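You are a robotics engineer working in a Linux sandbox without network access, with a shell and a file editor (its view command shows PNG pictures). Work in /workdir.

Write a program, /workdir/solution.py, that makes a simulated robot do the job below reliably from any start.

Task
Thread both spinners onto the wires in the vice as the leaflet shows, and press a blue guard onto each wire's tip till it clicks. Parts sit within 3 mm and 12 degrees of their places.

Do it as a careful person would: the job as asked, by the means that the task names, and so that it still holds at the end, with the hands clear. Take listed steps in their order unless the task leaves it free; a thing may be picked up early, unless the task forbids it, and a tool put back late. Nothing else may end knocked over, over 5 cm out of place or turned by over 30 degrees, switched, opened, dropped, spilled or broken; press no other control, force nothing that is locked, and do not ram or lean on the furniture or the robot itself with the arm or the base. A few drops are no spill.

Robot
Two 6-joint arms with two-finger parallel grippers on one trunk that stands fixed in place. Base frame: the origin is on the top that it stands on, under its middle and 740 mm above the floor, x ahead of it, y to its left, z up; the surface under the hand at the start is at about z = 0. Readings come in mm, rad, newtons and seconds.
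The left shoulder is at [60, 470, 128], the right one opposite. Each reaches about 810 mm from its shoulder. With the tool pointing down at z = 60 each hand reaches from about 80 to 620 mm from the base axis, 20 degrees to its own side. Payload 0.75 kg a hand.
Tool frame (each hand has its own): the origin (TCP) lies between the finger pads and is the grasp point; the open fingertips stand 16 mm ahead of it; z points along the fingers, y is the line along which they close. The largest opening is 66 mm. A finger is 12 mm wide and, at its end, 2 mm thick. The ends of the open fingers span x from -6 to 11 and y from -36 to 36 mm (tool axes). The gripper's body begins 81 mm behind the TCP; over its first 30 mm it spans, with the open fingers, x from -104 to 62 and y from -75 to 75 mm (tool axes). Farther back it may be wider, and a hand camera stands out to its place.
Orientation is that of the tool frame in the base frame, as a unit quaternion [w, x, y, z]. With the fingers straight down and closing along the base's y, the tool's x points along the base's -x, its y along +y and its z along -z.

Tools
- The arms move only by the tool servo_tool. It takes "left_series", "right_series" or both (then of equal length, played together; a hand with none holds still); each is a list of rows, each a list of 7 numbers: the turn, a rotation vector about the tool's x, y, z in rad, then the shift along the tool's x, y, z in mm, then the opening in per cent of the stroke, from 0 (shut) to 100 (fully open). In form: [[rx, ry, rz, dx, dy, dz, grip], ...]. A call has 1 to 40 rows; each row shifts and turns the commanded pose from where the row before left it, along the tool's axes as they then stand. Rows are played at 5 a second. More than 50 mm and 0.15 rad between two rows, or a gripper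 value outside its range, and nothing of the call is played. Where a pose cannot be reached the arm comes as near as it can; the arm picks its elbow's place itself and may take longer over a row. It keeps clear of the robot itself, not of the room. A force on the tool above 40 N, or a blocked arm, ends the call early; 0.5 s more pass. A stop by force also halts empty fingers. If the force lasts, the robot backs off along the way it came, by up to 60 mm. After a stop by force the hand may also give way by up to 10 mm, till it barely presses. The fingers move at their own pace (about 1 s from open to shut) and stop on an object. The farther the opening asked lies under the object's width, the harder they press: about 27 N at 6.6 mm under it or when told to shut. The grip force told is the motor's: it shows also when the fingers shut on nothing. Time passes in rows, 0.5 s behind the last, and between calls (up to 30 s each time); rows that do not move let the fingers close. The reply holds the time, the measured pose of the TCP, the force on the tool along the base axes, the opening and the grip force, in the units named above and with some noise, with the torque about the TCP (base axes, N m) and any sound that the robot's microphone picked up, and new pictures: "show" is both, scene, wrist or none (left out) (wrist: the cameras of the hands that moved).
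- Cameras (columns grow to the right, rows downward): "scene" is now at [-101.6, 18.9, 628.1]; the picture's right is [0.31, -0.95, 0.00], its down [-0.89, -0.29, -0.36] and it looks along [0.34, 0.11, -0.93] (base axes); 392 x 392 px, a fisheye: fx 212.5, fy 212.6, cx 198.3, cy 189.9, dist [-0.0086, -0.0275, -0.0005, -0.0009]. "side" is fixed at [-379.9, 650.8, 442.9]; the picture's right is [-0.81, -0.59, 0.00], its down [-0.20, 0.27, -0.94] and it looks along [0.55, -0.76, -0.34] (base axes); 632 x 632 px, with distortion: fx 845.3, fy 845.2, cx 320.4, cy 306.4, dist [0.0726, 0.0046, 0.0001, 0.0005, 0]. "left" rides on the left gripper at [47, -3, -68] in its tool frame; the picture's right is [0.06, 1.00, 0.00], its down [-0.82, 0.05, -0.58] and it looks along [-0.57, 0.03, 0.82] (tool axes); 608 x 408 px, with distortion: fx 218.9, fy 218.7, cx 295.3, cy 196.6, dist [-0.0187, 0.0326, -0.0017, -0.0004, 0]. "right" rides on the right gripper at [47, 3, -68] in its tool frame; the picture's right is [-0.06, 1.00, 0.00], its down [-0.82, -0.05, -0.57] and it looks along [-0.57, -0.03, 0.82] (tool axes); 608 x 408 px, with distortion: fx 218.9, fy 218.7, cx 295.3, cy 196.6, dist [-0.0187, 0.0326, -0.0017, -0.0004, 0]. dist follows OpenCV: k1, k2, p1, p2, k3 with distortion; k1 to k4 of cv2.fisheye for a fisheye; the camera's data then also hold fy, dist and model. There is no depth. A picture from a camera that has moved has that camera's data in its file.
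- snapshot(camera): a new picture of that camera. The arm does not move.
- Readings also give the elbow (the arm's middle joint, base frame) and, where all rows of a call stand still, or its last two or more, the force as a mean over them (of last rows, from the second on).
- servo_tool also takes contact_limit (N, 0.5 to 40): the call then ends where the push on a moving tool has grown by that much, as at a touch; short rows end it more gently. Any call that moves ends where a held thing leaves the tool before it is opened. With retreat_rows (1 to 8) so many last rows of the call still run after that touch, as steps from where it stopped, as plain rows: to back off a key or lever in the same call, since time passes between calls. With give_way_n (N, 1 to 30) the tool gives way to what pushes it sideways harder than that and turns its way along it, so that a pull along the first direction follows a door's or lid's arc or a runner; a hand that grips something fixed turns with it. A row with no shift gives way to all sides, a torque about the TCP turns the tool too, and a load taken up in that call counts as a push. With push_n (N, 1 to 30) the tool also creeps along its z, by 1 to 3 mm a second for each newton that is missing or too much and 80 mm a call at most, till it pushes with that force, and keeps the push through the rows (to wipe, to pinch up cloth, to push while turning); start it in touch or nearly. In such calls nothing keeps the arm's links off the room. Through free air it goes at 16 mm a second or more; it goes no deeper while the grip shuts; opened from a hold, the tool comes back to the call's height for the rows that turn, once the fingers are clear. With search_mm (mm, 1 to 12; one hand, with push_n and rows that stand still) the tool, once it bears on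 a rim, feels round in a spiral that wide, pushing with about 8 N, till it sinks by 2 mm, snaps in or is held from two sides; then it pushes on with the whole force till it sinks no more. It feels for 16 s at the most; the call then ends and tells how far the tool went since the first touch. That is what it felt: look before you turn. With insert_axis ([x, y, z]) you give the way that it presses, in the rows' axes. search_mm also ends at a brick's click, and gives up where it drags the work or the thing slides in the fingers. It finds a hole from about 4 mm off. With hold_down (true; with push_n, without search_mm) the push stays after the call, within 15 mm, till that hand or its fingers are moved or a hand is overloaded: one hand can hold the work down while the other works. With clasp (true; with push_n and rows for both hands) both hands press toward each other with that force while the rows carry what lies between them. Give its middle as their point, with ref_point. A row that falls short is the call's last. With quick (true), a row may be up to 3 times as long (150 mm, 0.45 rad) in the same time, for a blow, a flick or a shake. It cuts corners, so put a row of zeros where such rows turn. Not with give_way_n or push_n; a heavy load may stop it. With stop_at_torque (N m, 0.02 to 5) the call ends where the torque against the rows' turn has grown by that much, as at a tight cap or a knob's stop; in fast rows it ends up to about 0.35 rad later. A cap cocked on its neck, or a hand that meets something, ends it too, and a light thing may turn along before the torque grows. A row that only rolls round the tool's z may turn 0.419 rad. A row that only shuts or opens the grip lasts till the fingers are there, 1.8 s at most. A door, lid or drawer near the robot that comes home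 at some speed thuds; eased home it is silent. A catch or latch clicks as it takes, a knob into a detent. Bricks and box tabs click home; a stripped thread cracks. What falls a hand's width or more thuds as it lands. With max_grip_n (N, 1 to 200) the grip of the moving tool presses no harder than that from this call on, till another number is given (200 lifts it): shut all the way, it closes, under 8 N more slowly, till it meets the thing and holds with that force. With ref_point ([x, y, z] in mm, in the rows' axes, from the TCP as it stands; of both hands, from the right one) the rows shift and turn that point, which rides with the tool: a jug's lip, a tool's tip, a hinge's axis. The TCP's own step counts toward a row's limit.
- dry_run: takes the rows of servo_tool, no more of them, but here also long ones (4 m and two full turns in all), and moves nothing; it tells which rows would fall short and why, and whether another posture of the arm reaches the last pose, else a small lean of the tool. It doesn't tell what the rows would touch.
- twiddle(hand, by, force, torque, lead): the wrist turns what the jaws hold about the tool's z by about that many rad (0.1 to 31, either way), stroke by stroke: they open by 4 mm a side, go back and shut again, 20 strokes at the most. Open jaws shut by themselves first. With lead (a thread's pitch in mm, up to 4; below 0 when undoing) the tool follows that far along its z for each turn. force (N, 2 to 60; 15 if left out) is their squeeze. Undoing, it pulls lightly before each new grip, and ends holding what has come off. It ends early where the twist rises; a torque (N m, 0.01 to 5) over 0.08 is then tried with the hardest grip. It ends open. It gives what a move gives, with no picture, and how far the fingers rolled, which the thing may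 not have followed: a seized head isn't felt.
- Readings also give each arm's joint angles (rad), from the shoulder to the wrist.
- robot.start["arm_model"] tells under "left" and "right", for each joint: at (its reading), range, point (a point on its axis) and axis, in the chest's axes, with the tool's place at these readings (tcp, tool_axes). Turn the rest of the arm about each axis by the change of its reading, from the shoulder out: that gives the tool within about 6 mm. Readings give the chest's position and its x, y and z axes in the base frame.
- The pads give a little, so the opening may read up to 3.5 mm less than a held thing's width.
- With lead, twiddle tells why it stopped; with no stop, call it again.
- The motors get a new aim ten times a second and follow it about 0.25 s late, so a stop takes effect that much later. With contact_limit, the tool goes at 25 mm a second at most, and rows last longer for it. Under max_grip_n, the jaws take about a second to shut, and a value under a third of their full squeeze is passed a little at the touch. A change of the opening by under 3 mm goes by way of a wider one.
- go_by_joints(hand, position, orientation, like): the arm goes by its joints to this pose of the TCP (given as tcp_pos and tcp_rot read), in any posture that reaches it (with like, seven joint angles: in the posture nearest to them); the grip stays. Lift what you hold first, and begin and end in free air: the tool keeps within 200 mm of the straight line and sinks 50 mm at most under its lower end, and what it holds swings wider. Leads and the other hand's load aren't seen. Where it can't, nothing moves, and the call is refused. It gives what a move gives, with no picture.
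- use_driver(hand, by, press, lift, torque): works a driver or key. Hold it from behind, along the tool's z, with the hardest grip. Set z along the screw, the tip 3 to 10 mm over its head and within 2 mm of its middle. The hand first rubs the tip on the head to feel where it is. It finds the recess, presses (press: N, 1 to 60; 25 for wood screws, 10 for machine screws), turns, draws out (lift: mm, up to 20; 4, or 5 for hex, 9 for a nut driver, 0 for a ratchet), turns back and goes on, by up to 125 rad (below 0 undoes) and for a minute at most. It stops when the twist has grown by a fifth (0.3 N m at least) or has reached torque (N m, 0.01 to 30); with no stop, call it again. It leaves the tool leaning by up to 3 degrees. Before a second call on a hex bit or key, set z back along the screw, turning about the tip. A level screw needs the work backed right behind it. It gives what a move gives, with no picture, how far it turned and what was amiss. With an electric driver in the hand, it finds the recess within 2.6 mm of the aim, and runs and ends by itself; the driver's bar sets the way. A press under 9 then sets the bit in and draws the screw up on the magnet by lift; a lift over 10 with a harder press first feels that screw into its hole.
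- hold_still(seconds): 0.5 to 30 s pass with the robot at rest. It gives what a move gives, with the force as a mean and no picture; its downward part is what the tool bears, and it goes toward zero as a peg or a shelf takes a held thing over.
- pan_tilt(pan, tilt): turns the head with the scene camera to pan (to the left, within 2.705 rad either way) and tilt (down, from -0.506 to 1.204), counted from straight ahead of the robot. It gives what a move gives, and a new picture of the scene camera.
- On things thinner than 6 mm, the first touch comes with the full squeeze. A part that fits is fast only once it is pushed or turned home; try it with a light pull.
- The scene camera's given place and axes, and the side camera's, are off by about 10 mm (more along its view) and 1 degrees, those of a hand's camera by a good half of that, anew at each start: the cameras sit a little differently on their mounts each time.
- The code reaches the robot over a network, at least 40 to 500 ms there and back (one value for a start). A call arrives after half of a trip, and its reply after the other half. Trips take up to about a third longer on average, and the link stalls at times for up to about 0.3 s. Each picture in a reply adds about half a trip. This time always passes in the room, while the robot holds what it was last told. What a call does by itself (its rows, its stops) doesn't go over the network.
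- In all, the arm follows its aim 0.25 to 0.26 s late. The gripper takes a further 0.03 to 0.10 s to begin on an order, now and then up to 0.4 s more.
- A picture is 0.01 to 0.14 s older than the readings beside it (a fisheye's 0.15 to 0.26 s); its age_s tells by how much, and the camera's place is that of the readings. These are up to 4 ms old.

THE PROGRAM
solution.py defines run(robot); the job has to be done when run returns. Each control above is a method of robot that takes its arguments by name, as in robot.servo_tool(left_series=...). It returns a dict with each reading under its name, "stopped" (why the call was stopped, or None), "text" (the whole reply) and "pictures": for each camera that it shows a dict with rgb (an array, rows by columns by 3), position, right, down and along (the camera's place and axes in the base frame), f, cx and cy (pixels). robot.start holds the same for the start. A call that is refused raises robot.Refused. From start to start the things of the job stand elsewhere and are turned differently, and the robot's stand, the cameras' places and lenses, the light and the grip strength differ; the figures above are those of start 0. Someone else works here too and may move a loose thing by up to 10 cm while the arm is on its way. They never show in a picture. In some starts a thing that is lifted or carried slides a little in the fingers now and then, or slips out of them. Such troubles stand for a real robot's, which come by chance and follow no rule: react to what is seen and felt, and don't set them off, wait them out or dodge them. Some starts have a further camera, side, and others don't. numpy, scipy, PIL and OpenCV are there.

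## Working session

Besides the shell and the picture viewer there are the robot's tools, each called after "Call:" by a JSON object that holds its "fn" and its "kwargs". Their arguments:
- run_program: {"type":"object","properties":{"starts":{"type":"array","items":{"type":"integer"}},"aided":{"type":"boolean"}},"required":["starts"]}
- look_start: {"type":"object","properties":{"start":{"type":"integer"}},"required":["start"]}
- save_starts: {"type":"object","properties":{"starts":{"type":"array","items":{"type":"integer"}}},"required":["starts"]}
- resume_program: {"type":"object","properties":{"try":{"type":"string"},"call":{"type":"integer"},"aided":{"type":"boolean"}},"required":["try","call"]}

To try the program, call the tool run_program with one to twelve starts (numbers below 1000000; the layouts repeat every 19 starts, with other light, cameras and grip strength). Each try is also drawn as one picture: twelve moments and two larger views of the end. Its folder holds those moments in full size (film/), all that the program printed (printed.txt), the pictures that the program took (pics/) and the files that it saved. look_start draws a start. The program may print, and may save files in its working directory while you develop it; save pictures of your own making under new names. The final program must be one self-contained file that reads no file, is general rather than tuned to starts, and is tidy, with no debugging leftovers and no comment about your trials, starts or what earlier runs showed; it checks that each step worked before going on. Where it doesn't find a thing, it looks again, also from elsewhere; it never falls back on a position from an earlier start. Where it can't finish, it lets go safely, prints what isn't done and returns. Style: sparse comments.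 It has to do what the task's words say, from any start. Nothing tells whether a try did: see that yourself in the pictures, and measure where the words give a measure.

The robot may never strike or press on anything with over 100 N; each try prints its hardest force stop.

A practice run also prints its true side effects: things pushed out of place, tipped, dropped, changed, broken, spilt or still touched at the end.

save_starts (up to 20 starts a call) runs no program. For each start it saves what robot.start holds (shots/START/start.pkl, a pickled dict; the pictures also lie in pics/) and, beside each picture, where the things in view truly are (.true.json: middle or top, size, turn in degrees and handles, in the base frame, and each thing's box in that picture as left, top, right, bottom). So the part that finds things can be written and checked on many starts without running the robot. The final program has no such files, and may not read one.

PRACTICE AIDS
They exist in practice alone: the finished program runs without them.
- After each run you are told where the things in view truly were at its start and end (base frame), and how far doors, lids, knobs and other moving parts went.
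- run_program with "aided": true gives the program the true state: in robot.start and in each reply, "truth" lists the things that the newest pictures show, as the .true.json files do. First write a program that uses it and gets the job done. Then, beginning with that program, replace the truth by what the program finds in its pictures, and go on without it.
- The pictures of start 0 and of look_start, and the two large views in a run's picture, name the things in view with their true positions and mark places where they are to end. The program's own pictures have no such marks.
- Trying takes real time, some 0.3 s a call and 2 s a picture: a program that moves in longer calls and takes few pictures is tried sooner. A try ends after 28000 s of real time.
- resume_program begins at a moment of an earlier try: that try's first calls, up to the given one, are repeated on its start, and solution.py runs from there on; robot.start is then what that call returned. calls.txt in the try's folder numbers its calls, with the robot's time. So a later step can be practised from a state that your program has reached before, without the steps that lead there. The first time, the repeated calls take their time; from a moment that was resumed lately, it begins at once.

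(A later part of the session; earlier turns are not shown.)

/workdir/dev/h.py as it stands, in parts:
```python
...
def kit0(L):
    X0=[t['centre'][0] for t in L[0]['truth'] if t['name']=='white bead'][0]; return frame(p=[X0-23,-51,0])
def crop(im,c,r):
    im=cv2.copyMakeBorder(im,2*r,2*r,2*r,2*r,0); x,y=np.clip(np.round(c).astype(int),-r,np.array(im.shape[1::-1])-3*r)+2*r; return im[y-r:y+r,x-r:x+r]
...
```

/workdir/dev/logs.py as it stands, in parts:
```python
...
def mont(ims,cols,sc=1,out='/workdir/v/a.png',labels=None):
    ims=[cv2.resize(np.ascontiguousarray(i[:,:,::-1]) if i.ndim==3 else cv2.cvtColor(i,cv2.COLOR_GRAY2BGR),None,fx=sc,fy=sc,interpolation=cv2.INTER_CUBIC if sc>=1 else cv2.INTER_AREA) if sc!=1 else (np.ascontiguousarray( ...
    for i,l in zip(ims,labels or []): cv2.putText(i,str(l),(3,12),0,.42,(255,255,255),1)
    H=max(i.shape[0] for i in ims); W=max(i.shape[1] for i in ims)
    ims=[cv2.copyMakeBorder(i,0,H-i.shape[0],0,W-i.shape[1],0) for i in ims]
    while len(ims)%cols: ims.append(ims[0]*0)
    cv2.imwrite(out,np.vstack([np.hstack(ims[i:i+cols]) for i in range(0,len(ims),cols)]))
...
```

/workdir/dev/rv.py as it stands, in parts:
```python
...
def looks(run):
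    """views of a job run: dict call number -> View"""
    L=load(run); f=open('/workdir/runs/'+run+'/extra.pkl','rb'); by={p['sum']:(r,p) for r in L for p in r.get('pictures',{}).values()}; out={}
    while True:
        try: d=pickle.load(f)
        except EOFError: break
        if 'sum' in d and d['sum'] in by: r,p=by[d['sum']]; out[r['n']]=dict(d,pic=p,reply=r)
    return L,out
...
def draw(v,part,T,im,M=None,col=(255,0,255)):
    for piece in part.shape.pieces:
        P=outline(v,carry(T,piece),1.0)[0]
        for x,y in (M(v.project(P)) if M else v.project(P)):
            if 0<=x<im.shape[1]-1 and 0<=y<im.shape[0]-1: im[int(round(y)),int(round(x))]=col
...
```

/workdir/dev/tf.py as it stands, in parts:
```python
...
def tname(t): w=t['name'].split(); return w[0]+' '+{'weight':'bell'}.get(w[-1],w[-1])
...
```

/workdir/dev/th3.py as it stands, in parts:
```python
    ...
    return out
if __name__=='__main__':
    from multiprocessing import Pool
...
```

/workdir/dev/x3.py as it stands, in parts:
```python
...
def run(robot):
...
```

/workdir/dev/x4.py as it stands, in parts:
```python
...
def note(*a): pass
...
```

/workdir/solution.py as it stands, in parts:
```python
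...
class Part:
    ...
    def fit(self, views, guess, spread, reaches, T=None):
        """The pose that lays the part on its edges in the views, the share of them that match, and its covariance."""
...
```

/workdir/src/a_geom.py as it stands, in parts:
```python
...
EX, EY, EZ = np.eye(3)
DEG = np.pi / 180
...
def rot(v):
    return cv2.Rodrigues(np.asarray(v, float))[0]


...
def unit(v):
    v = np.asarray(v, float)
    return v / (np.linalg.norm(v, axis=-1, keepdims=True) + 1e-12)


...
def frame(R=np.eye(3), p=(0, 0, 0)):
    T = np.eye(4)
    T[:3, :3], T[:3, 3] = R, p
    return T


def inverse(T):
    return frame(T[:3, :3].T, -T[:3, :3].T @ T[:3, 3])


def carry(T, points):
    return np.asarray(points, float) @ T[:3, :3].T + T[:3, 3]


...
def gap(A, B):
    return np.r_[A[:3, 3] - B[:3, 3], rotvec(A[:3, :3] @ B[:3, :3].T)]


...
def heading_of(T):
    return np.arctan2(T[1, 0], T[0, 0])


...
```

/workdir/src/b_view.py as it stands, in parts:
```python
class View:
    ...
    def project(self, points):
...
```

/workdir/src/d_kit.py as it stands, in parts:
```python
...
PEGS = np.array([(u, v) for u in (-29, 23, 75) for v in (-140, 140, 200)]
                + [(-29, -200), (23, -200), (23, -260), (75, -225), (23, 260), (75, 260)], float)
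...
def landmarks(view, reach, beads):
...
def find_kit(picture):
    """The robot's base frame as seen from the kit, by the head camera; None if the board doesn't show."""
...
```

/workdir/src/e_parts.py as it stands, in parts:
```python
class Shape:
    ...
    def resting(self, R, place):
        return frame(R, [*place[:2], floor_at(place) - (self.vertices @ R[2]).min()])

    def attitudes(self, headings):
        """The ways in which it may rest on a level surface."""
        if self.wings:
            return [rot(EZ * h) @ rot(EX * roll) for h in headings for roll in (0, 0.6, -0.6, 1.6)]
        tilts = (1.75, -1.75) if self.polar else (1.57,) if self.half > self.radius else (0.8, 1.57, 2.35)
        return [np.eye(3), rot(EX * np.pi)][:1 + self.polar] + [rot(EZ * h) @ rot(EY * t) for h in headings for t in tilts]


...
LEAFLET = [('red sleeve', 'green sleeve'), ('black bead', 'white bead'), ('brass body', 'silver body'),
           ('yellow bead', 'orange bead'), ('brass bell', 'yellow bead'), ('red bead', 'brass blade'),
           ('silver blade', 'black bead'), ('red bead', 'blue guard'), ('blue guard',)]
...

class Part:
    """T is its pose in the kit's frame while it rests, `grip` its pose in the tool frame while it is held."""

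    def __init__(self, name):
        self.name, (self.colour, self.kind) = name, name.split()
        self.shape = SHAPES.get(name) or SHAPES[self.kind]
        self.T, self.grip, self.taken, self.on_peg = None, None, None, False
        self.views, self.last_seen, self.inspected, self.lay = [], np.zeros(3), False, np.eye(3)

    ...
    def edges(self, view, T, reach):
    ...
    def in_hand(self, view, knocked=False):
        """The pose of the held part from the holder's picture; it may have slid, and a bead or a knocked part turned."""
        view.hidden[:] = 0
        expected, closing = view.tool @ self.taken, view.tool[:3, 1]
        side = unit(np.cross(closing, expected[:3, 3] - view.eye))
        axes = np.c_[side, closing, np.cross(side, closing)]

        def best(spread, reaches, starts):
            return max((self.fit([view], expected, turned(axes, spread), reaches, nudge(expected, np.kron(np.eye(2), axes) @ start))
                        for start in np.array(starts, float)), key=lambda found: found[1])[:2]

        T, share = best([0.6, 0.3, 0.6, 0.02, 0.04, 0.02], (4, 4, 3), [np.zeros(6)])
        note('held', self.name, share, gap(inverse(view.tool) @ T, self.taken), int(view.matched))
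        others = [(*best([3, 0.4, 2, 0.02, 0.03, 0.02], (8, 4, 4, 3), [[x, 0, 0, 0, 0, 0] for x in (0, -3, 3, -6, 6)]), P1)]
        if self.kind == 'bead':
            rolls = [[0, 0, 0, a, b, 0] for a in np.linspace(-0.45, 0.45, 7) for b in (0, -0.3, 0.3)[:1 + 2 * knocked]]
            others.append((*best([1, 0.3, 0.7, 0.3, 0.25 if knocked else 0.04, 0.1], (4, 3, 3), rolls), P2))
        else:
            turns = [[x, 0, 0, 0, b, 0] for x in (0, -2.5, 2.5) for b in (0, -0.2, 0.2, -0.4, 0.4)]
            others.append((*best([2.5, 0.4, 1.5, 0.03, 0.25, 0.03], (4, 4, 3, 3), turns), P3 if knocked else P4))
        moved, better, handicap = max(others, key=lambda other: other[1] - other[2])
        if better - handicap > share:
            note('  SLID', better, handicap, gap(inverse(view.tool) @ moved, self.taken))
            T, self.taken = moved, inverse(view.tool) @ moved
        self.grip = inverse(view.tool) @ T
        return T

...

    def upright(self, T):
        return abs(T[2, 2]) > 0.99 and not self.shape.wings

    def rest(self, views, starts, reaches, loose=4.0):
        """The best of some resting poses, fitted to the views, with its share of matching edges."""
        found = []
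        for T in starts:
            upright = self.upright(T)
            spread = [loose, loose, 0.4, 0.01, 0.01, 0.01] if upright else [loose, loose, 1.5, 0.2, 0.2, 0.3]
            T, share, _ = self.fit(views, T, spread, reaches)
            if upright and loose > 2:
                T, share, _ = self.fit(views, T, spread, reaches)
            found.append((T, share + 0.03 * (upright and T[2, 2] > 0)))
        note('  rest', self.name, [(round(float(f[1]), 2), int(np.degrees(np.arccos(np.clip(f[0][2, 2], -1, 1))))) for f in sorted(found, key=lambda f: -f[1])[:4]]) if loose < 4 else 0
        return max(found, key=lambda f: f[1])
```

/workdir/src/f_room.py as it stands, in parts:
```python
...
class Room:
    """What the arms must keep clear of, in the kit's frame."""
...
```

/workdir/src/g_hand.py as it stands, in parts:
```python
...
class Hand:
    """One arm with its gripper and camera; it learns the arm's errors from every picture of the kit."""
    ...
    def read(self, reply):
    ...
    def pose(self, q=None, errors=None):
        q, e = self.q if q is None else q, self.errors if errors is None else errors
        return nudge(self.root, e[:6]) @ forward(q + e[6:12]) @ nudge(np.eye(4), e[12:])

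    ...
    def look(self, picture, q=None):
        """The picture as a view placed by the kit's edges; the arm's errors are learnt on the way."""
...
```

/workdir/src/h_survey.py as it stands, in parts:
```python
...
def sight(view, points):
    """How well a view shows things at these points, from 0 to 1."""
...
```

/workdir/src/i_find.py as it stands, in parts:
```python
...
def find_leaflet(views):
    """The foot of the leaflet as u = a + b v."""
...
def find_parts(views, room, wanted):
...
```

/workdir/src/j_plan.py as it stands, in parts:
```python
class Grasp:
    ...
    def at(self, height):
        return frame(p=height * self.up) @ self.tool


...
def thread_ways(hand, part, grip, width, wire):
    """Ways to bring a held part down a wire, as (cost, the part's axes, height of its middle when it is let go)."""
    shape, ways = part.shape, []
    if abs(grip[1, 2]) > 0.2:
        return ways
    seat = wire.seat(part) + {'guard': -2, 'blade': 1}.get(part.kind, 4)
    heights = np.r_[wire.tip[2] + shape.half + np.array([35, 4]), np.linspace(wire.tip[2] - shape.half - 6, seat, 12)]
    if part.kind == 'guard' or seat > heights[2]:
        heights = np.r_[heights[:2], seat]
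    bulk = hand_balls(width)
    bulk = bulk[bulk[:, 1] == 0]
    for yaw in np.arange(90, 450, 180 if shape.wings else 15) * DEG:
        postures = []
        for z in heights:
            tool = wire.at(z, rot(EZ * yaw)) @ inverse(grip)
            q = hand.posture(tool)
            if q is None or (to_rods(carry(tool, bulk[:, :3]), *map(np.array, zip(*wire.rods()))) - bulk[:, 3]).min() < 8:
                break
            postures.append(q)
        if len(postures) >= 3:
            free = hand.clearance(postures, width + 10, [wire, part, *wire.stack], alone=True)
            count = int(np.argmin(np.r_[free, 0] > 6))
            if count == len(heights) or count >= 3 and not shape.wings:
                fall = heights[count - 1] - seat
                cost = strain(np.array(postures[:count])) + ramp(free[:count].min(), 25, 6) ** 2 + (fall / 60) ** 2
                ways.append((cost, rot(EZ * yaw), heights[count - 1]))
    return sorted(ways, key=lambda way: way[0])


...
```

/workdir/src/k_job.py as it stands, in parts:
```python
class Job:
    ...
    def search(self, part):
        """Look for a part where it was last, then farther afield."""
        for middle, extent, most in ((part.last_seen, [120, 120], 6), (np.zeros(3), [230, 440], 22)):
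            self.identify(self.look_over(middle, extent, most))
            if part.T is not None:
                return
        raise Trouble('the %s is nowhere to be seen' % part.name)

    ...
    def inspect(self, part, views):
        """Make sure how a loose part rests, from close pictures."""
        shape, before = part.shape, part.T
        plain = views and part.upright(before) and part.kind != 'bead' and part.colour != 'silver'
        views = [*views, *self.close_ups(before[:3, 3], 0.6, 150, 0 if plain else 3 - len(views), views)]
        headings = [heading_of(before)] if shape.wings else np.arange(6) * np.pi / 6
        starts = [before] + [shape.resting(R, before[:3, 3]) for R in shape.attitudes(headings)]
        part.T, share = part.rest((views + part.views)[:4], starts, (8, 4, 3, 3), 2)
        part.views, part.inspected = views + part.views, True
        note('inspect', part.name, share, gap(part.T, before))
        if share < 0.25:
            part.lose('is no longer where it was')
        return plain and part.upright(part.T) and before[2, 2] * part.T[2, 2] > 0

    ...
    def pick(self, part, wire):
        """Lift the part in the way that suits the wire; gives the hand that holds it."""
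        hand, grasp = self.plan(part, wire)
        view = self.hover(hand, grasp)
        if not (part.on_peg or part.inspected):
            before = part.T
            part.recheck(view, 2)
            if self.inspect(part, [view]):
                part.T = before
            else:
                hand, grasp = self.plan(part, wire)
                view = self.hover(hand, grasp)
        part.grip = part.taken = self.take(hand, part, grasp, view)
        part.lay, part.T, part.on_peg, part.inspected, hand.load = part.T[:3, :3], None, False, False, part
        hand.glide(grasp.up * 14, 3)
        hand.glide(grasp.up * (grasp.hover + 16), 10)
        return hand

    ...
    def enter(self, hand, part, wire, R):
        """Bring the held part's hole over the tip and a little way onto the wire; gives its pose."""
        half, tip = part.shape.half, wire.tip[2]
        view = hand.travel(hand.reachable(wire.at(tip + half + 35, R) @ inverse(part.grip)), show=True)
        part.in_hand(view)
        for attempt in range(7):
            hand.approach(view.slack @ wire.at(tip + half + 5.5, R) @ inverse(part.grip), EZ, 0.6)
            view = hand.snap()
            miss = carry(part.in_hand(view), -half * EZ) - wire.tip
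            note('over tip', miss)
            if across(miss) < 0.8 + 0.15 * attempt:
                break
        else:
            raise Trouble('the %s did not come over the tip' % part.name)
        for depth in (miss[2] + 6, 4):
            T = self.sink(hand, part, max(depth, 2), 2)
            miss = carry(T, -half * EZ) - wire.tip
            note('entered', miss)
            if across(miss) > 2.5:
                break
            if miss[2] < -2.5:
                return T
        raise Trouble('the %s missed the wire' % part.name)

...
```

```bash
cd /workdir; export OMP_NUM_THREADS=1 OPENBLAS_NUM_THREADS=1; python3 - <<'E'
from dev.ed import sub
f='e_parts.py'
sub(f,"]), P1)]","]), 0.1)]"); sub(f,"rolls), P2))","rolls), 0.02))"); sub(f,"P3 if knocked else P4","0.06 if knocked else 0.2")
sub(f,"class Part:",'''def squared(grip, half):
    """A grip as it will be once the wire has rolled the part straight between the pads, about its lower hole."""
    bore = grip[:3, 2]
    R = rot(unit(np.cross(bore, bore * [1, 0, 1])) * np.arcsin(abs(bore[1]))) @ grip[:3, :3]
    return frame(R, carry(grip, -half * EZ) + half * R[:, 2])


class Part:''')
sub('j_plan.py',"""    if abs(grip[1, 2]) > 0.2:
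        return ways
""","""    if abs(grip[1, 2]) > 0.55:
        return ways
    grip = squared(grip, shape.half)
""")
sub('k_job.py',"wire.at(tip + half + 35, R) @ inverse(part.grip)","wire.at(tip + half + 35, R) @ inverse(squared(part.grip, half))")
sub('k_job.py',"wire.at(tip + half + 5.5, R) @ inverse(part.grip)","wire.at(tip + half + 5.5, R) @ inverse(squared(part.grip, half))")
E
cat runs/013*/notes.txt runs/018*/notes.txt | awk '/PICK/{n=$4" "$5} / shut /{k=n; sub(/.* /,"",k); d=$4-$5; s[k]=s[k]" "sprintf("%.1f",d)} END{for(k in s) print k,s[k]}' | cut -c1-400
cat > dev/pv.py <<'E'
"""python3 -m dev.pv RUN u v z half n n n: rectified crops round a kit point"""
from dev.rv import *
L,D=looks(sys.argv[1]); p=np.array([float(a) for a in sys.argv[2:5]]); half=float(sys.argv[5]); ims=[]; lab=[]
ns=[int(a) for a in sys.argv[6:]]
if not ns:
    V={n:mk(d) for n,d in D.items() if n<45}; ns=sorted(V,key=lambda n:-sight(V[n],p[None])[0])[:4]
for n in ns:
    v=mk(D[n]); ims.append((255*(aim(v,p,half,220,EX)/255.)**.7).astype(np.uint8)); lab.append('%d d%d m%d'%(n,np.linalg.norm(v.eye-p),D[n]['matched']))
mont(ims,min(5,len(ims)),labels=lab)
E
python3 -m dev.pv 018_start51 -2 -230 15 36 345 346 347 348 350; grep -h 'rest.*blade' runs/013*/notes.txt runs/018*/notes.txt | cut -c1-100
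```

```text
guard  -0.5 -1.0 -0.9 -0.6 -0.8 -0.9 -0.7 -0.7 -0.9 -0.9 -0.8 -0.8 -0.8 -0.8 -1.1 -0.8 -0.8 -1.1 -1.0 -0.8
bell  -2.4 -1.1 -2.4 -2.1 -1.7 -2.1 -1.4 -2.3 -1.9 -2.2 -2.5 -2.3
body  -2.3 -2.0 -2.3 -1.7 -1.8 -1.8 -2.2 -2.4 -1.5 -2.0 -2.1 -2.2 -2.0 -2.3 -1.9 -2.0 -2.1 -1.9 -1.9 -1.6 -2.4 -1.9 -1.7 -2.2
blade  -0.3 -0.3 -0.6 -0.6 -0.5 -0.7 -0.5 -1.4 -0.1 -0.7 -0.6 -1.5 -1.5 -0.3 -0.2 -0.5 -0.4 -0.4 -0.6 -0.4 -0.4 -3.1 -0.5 -0.4
bead  -1.2 -1.5 -0.8 -1.0 -0.8 -1.0 -0.8 -1.4 -0.8 -0.8 -0.8 -1.1 -1.1 -1.2 -1.2 -1.4 -1.2 -1.3 -0.9 -1.1 -0.9 -0.8 -1.2 -1.5 -0.9 -1.2 -1.0 -1.3 -1.0 -1.1 -1.2 -1.0 -1.0 -1.0 -1.1 -1.1 -1.1 -1.0 -0.9 -0.9 -1.2 -0.8 -1.0 -1.0 -1.3 -1.1 -1.0 -1.7 -1.0 -1.3 -1.4 -1.1 -1.0 -1.2 -1.0 -0.7 -0.8 -0.9 -1.5 -0.9 -0.7 -0.8 -1.3 -1.6 -1.1 -1.2 -1.5 -1.3 -1.3 -1.2 -1.3 -0.8 -1.1 -1.0 -1.6 -1.0 -1.1 -1.1 -1.0
sleeve  -0.9 -1.3 -0.9 -1.0 -0.9 -1.3 -1.2 -1.2 -1.0 -0.5 -1.1 -0.9 -1.2 -0.7 -1.0 -0.7 -1.5 -0.9 -1.4 -0.9 -1.4 -0.8 -0.9 -0.9
277 t690  rest brass blade [[0.80 0] [0.80 0] [0.80 0] [0.79 0]]
272 t665  rest brass blade [[0.76 0] [0.76 0] [0.76 0] [0.76 0]]
297 t724  rest silver blade [[0.62 0] [0.62 0] [0.62 0] [0.62 1]]
324 t750  rest brass blade [[0.79 1] [0.79 0] [0.79 0] [0.79 0]]
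362 t825  rest silver blade [[0.65 1] [0.65 1] [0.65 1] [0.65 1]]
361 t903  rest brass blade [[0.81 0] [0.81 0] [0.81 0] [0.80 0]]
386 t970  rest silver blade [[0.69 0] [0.69 1] [0.69 0] [0.69 0]]
286 t721  rest brass blade [[0.68 82] [0.68 95] [0.68 95] [0.35 34]]
305 t778  rest brass blade [[0.63 84] [0.63 95] [0.63 83] [0.30 58]]
329 t838  rest silver blade [[0.71 1] [0.71 1] [0.71 1] [0.71 0]]
287 t759  rest brass blade [[0.69 1] [0.69 1] [0.69 1] [0.69 2]]
313 t820  rest silver blade [[0.67 0] [0.67 0] [0.67 0] [0.67 0]]
300 t758  rest brass blade [[0.71 82] [0.71 96] [0.71 96] [0.41 60]]
322 t814  rest brass blade [[0.69 83] [0.69 96] [0.69 96] [0.32 31]]
349 t889  rest silver blade [[0.64 1] [0.63 0] [0.63 0] [0.63 0]]
315 t806  rest brass blade [[0.84 0] [0.84 0] [0.84 0] [0.84 0]]
339 t864  rest silver blade [[0.78 1] [0.78 1] [0.78 1] [0.77 0]]
292 t810  rest brass blade [[0.75 0] [0.75 0] [0.75 0] [0.75 0]]
316 t877  rest silver blade [[0.68 0] [0.67 0] [0.67 0] [0.67 0]]
290 t881  rest brass blade [[0.83 0] [0.83 1] [0.83 0] [0.83 0]]
312 t940  rest silver blade [[0.79 0] [0.79 0] [0.47 38] [0.47 40]]
318 t791  rest brass blade [[0.79 0] [0.79 0] [0.78 0] [0.78 0]]
347 t860  rest silver blade [[0.43 125] [0.42 47] [0.40 6] [0.40 20]]
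297 t753  rest brass blade [[0.76 1] [0.76 1] [0.76 1] [0.76 1]]
326 t827  rest silver blade [[0.58 24] [0.58 24] [0.57 24] [0.57 14]]
```

View /workdir/v/a.png

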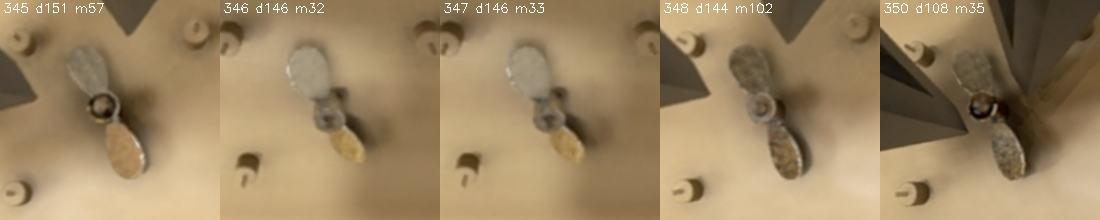

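```bash
cd /workdir; export OMP_NUM_THREADS=1 OPENBLAS_NUM_THREADS=1; cat > dev/lm.py <<'E'
"""python3 -m dev.lm RUN n n: landmarks overlay"""
from dev.rv import *
ims=[];lab=[]
for a in sys.argv[1:]:
    if '_' in a: L,D=looks(a); continue
    d=D[int(a)]; v=mk(d); im=(255*(pic(d['pic'])['rgb']/255.)**.7).astype(np.uint8)
    for g in landmarks(v,3,[]):
        ok=(g.strength*np.exp(-.5*(g.offset/.8)**2)).max(1)
        for (x,y),k in zip(g.uv,ok): cv2.circle(im,(int(x),int(y)),1,(0,255,0) if k>.3 else (255,0,0),-1)
    for u,w in PEGS: x,y=v.project([u,w,17]); cv2.circle(im,(int(x),int(y)),1,(0,0,255),-1)
    ims.append(im); lab.append('%s m%d'%(a,d['matched']))
mont(ims,2,labels=lab)
E
python3 -m dev.lm 018_start51 345 346 348 350; python3 - <<'E'
from dev.rv import *
for r in (38,41,42,44,46,47,51,52):
    L,D=looks('018_start%d'%r); m=np.array([d['matched'] for d in D.values()]); print(r,len(m),np.percentile(m,[0,5,15,50]).round(),(m<30).sum())
E
```

```text
38 163 [ 22.  48.  81. 198.] 4
41 172 [ 22.  49.  83. 207.] 3
42 166 [  7.  42.  77. 199.] 4
44 175 [ 13.  37.  67. 203.] 6
46 167 [  8.  41.  69. 189.] 6
47 174 [ 18.  48.  91. 215.] 4
51 129 [  0.  15.  45. 208.] 11
52 166 [  8.  28.  68. 213.] 10
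```

View /workdir/v/a.png

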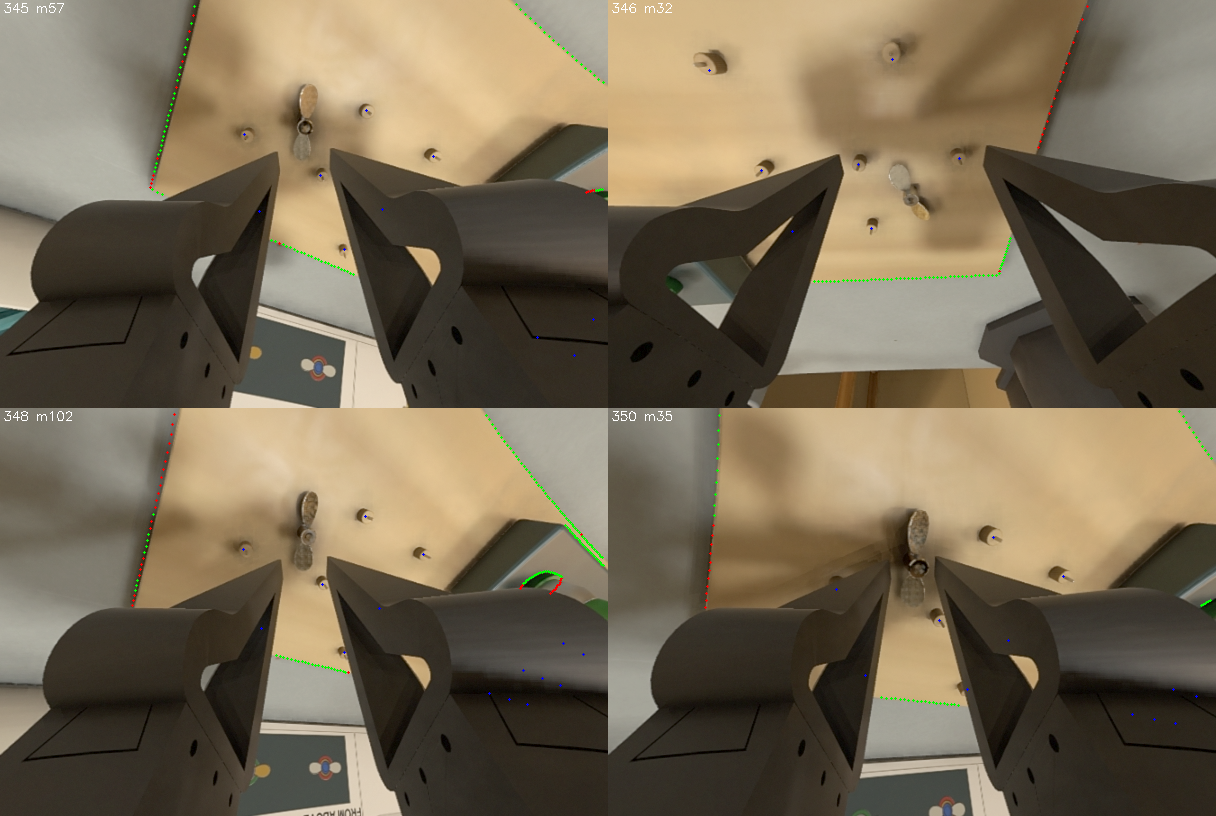

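```bash
cd /workdir; export OMP_NUM_THREADS=1 OPENBLAS_NUM_THREADS=1; cat > dev/relook.py <<'E'
"""replay the camera localisation of a run"""
from dev.rv import *
import dev.h
class R0:
    def __init__(s,L): s.start=L[0]
def replay(run,upto=999,verbose=None):
    L,D=looks(run); base=find_kit(pic(L[1]['pictures']['scene']))
    room=Room(base,[]); H={n:Hand(R0(L),n,room) for n in ('right','left')}; out={}
    for n,d in sorted(D.items()):
        if n>upto: break
        h=H[d['hand']]; h.mount=inverse(d['tool'])@d['T']; h.width=d['width']; guess=h.pose(d['q'])@h.mount
        v=h.look(pic(d['pic']),d['q']); v.guess=guess; v.hand=d['hand']; v.old=d['T']; v.q=d['q']; v.errors=h.errors
        out[n]=v if verbose is None else verbose(n,v)
    return out
if __name__=='__main__':
    def pr(n,v):
        P=carry(v.T,[0,0,130]); e=carry(v.guess@inverse(v.T),P)-P
        if n in ns or not ns: print(n,v.hand[0],int(v.matched),e.round(1),v.q.round(2),[(g.count,round(float(np.median(g.offset[:,0])),1),round(float(g.strength[:,0].mean()),2)) for g in landmarks(v,8,[])] if ns else '')
    ns=[int(a) for a in sys.argv[2:]]; replay(sys.argv[1],max(ns,default=999),pr)
E
python3 -m dev.relook 018_start51 343 345 346 347 348 350; python3 -m dev.relook 018_start51 | awk '$2=="r"' | sed 's/ *\[ */ /g; s/\]//g' | awk '{m=sqrt($4*$4+$5*$5+$6*$6); if(m>1.5||$3<40) print}' | cut -c1-90 | tail -22
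```

```text
345 r 56 [ 0.  -1.2  0.5] [ 0.64  0.06  2.01 -0.02  1.14  0.06] [(20, 0.0, 0.77), (28, -0.1, 0.9), (33, 0.2, 0.69), (9, -1.0, 0.45)]
346 r 32 [ 0.  -0.3  0.6] [ 0.59  0.13  2.   -0.04  1.02 -2.54] [(45, -0.0, 0.63), (30, -0.0, 0.73)]
347 r 32 [ 0.  -0.3  0.6] [ 0.58  0.13  2.   -0.04  1.02 -2.54] [(45, 0.0, 0.63), (30, -0.1, 0.71)]
348 r 103 [ 0.1 -0.8  0.3] [ 0.46  0.05  2.06  0.22  1.08 -0.23] [(55, -0.2, 0.74), (23, -0.4, 0.88), (29, -2.4, 0.32), (25, 0.2, 1.0), (35, -0.6, 0.69)]
350 r 35 [ 0.1  0.6 -0. ] [ 0.48  0.12  2.14  0.26  0.94 -0.22] [(11, 0.0, 0.65), (20, -0.0, 0.8), (20, 0.1, 0.67), (6, -1.6, 1.0)]
7 r 278 -9.2 -14.1   0.4 0.76 -0.22  1.7  -0.    1.66  0.74 
9 r 328 -0.4  0.1 -1.5 0.98 0.15 1.28 0.01 1.8  0.11 
20 r 21 -0.3 -1.6 -0.2 0.41  0.35  1.32 -0.09  1.62 -0.35 
41 r 31 0.1 -0.1  0.1 0.74 -0.12  2.4   0.32  0.83  1.56 
151 r 19 1.3  0.1 -0.  0.64  0.3   1.82 -0.33  1.07 -1.29 
194 r 31 -0.1  0.   0.1 1.24  0.8   0.97 -0.17  1.13 -2.64 
240 r 15 0.  0.4 0.1 0.23  0.03  2.07 -0.02  1.08  0.13 
243 r 15 0.  0.4 0.1 0.22  0.04  2.05 -0.02  1.11  0.1  
246 r 12 0.  0.3 0.1 0.22  0.11  2.12 -0.02  0.97  0.11 
252 r 0 -0.  0.  0. 0.76  0.78  1.08  1.54  1.9  -1.82 
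258 r 0 -0.  0.  0. 0.76  0.82  1.1   1.52  1.9  -1.9  
259 r 0 -0.  0.  0. 0.76  0.84  1.11  1.51  1.9  -1.93 
260 r 0 -0. -0.  0. 0.76  0.92  1.12  1.47  1.9  -2.04 
261 r 0 -0. -0.  0. 0.76  0.93  1.12  1.47  1.9  -2.05 
270 r 19 0.1 -0.1  0.  0.94 0.85 0.96 0.36 0.91 2.35 
316 r 35 0.  0. -0. 0.45 0.36 1.63 0.18 0.98 2.21 
317 r 16 0.  -0.4  0.3 0.54  0.39  1.62 -0.03  1.12  0.22 
319 r 36 -0.2  0.2 -0.1 0.44 0.39 1.61 0.21 0.99 2.18 
327 r 33 0.  -0.1  0.1 0.44 0.44 1.67 0.23 0.88 2.16 
346 r 32 0.  -0.3  0.6 0.59  0.13  2.   -0.04  1.02 -2.54 
347 r 32 0.  -0.3  0.6 0.58  0.13  2.   -0.04  1.02 -2.54 
350 r 35 0.1  0.6 -0.  0.48  0.12  2.14  0.26  0.94 -0.22 
```

```bash
cd /workdir; export OMP_NUM_THREADS=1 OPENBLAS_NUM_THREADS=1; grep found runs/018_start51/notes.txt | tr ']' '\n' | grep 'silver blade'; python3 - <<'E'
from dev.rv import *
L,D=looks('018_start51'); K=inverse(kit0(L)); t=[t for t in L[345]['truth'] if 'silver twin' in t['name']][0]; print(t)
p=Part('silver blade'); ims=[]
for n in (345,346,348,350):
    v=mk(D[n])
    for yaw in (23,):
        T0=frame(rot(EZ*yaw*DEG),carry(K,t['centre']))
        T,sh,_=p.fit([v],T0,[2,2,.3,.01,.01,.1],(8,4,3,3)); print(n,round(sh,2),gap(T,T0))
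    c=np.round(v.project(T[:3,3])); im=cv2.resize(crop(pic(D[n]['pic'])['rgb'],c,50),None,fx=3,fy=3,interpolation=cv2.INTER_CUBIC); im=(255*(im/255.)**.7).astype(np.uint8)
    draw(v,p,T,im,lambda uv:(uv-c+50.5)*3-.5); ims.append(im)
mont(ims,4)
E
```

```text
 [silver blade [ -1. -232. 12.
{'name': 'silver twin blade', 'centre': [318.0, -281.0, 15.0], 'size': [49.0, 11.0, 12.0], 'yaw': -157.0, 'tilt': 0, 'foot_top_z': [9.0, 21.0]}
345 0.71 [0.04 1.41 0.01 0.   0.   0.  ]
346 0.6 [-0.35  0.44 -0.03  0.   -0.    0.  ]
348 0.79 [ 0.04  1.09 -0.    0.    0.   -0.  ]
350 0.66 [0.13 0.16 0.07 0.   0.01 0.  ]
```

View /workdir/v/a.png

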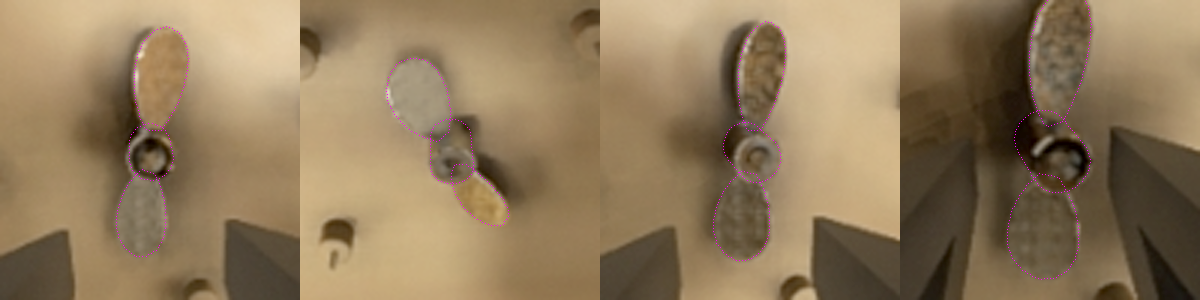

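```bash
cd /workdir; export OMP_NUM_THREADS=1 OPENBLAS_NUM_THREADS=1; cat > dev/ti.py <<'E'
"""replay survey + inspections of job runs against the truth"""
from dev.rv import *
import re,dev.h
from dev.tf import tname
def err(p,T,tr):
    c=[t for t in tr if tname(t)==p.name]
    if not c: return 0,0,0
    t=min(c,key=lambda t:np.linalg.norm(t['p']-T[:3,3])); e=np.linalg.norm(t['p']-T[:3,3]); tilt=np.degrees(np.arccos(np.clip(T[2,2],-1,1)))
    if p.kind=='guard' and e>25: return 0,0,0
    dt=abs(tilt-t['tilt']) if p.shape.polar else min(abs(tilt-t['tilt']),abs(180-tilt-t['tilt']))
    dy=abs((np.degrees(heading_of(T))-t['yaw']+90)%180-90) if p.shape.wings else 0
    return e,dt,dy
def truths(L,K,a,b):
    out=[]
    for r in L[a:b][::-1]:
        for t in r.get('truth') or []:
            if 'centre' in t and 'tilt' in t: out.append(dict(t,p=carry(K,t['centre'])-[.4,.2,0]))
    return out
def one(run):
    L,D=looks(run); K=inverse(kit0(L)); notes=open('runs/%s/notes.txt'%run).read(); t0=time.time()
    end=int(re.search(r'^(\d+) t\d+ found',notes,re.M).group(1)); cal=[int(x) for x in re.findall(r'^(\d+) t\d+ calibrated',notes,re.M)]
    ns=[n for n in sorted(D) if n<=end]; ns=[n for n in ns if n>max(cal)] if cal else ns[6:]
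    V=[mk(D[n]) for n in ns]; parts=[Part(n) for step in LEAFLET for n in step]; room=Room(K,parts)
    lf=find_leaflet(V); room.leaflet=lf if lf is not None else room.leaflet; find_parts(V,room,parts); tr=truths(L,K,0,end+1); out='%s %.0fs: '%(run[-7:],time.time()-t0)
    for p in parts:
        if p.T is None: out+='MISSING '+p.name+'; '; continue
        e=err(p,p.T,tr)
        if e[0]>2 or e[1]>8 or e[2]>5: out+='%s e%.1f d%d y%d; '%(p.name,*e)
    out+='\n      '; low=1
    for n,name in re.findall(r'^(\d+) t\d+ inspect (\w+ \w+)',notes,re.M):
        n=int(n); first=max(int(x) for x in re.findall(r'^(\d+) t\d+ PICK '+name,notes,re.M) if int(x)<n); ms=[m for m in sorted(D) if first<m<=n]
        tr=truths(L,K,first,n+1); vs=[mk(D[m]) for m in ms]; c=vs[0].T@np.array([0,0,140,1.])
        p=min((p for p in parts if p.name==name and p.T is not None),key=lambda p:np.linalg.norm(p.T[:3,3]-c[:3]),default=None)
        if p is None or err(p,p.T,tr)[0]>12 or np.linalg.norm(p.T[:3,3]-c[:3])>70: continue
        T,share=p.examine(vs); e=err(p,T,tr); low=min(low,share)
        if e[0]>1.8 or e[1]>6 or e[2]>4 or share<.45: out+='[%d %s %dv s%.2f e%.1f d%d y%d] '%(n,name,len(vs),share,*e)
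    return out+'%.0fs'%(time.time()-t0)
RUNS=['013_start%d'%s for s in (1,2,3,5)]+['018_start%d'%s for s in (38,41,42,44,46,47,51,52)]
if __name__=='__main__':
    from multiprocessing import Pool
    cv2.setNumThreads(1)
    for o in Pool(2).imap(one,sys.argv[1:] or RUNS): print(o)
E
python3 - <<'E'
from dev.ed import sub
sub('k_job.py',"""        shape, before = part.shape, part.T
        plain = views and part.upright(before) and part.kind != 'bead' and part.colour != 'silver'
""","""        before = part.T
        plain = views and upright(before) and part.kind not in ('bead', 'blade') and part.colour != 'silver'
""")
sub('k_job.py',"""        headings = [heading_of(before)] if shape.wings else np.arange(6) * np.pi / 6
        starts = [before] + [shape.resting(R, before[:3, 3]) for R in shape.attitudes(headings)]
        part.T, share = part.rest((views + part.views)[:4], starts, (8, 4, 3, 3), 2)
""","""        part.T, share = part.examine(views)
""")
sub('k_job.py',"plain and part.upright(part.T) and","plain and upright(part.T) and")
f='e_parts.py'
s=open('src/'+f).read(); a=s.index("    def upright(self"); 
s=s[:a]+'''    def rest(self, views, starts, reaches, loose=4.0):
        """The best of some resting poses, fitted to the views, with its share of matching edges."""
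        found = []
        for T in starts:
            level = upright(T)
            spread = [loose, loose, 0.4, 0.01, 0.01, 0.3 if self.shape.wings else 0.01] if level else [loose, loose, 1.5, 0.2, 0.2, 0.3]
            for _ in range(1 + level):
                T, share, _ = self.fit(views, T, spread, reaches)
            found.append((T, share + 0.03 * (level and T[2, 2] > 0)))
        note('  rest', self.name, [(round(float(f[1]), 2), int(np.degrees(np.arccos(np.clip(f[0][2, 2], -1, 1))))) for f in sorted(found, key=lambda f: -f[1])[:4]]) if loose < 4 else 0
        return max(found, key=lambda f: f[1])

    def examine(self, views):
        """How the part rests, from new close views; tried from all its attitudes, and once more if that moves it."""
        T, shape = self.T, self.shape
        for _ in range(3):
            headings = heading_of(T) + np.array([0, -0.25, 0.25]) if shape.wings else np.arange(6) * np.pi / 6
            starts = [T] + [shape.resting(R, T[:3, 3]) for R in shape.attitudes(headings)]
            T, share = self.rest((views + self.views)[:4], starts, (8, 4, 3, 3), 2)
            if np.linalg.norm((T - starts[0])[:3, 3]) < 1.5:
                break
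        return T, share
'''
open('src/'+f,'w').write(s)
sub(f,"def squared(",'''def upright(T):
    return abs(T[2, 2]) > 0.99


def squared(''')
E
time python3 -m dev.ti
```

```text
_start1 34s: brass bell e1.7 d92 y0; 
      42s
_start2 43s: 
      52s
_start3 42s: 
      52s
_start5 44s: 
      56smultiprocessing.pool.RemoteTraceback: 
"""
Traceback (most recent call last):
  File "/workdir/dev/ti.py", line 31, in one
    n=int(n); first=max(int(x) for x in re.findall(r'^(\d+) t\d+ PICK '+name,notes,re.M) if int(x)<n); ms=[m for m in sorted(D) if first<m<=n]
                    ~~~^^^^^^^^^^^^^^^^^^^^^^^^^^^^^^^^^^^^^^^^^^^^^^^^^^^^^^^^^^^^^^^^^^^^^^^^^^^^^^
ValueError: max() iterable argument is empty
"""

The above exception was the direct cause of the following exception:

Traceback (most recent call last):
  File "/workdir/dev/ti.py", line 42, in <module>
    for o in Pool(2).imap(one,sys.argv[1:] or RUNS): print(o)
             ~~~~~~~~~~~~^^^^^^^^^^^^^^^^^^^^^^^^^^
ValueError: max() iterable argument is empty

real	2m22.629s
user	4m30.706s
sys	0m4.587s
```

```bash
cd /workdir && ls && wc -l src/*.py
```

```text
__pycache__
data
dev
pics
runs
shots
solution.py
src
start0
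v
   70 src/a_geom.py
  150 src/b_view.py
  100 src/c_arm.py
  107 src/d_kit.py
  200 src/e_parts.py
   73 src/f_room.py
  244 src/g_hand.py
   66 src/h_survey.py
   89 src/i_find.py
  113 src/j_plan.py
  322 src/k_job.py
   11 src/l_run.py
 1545 total
```

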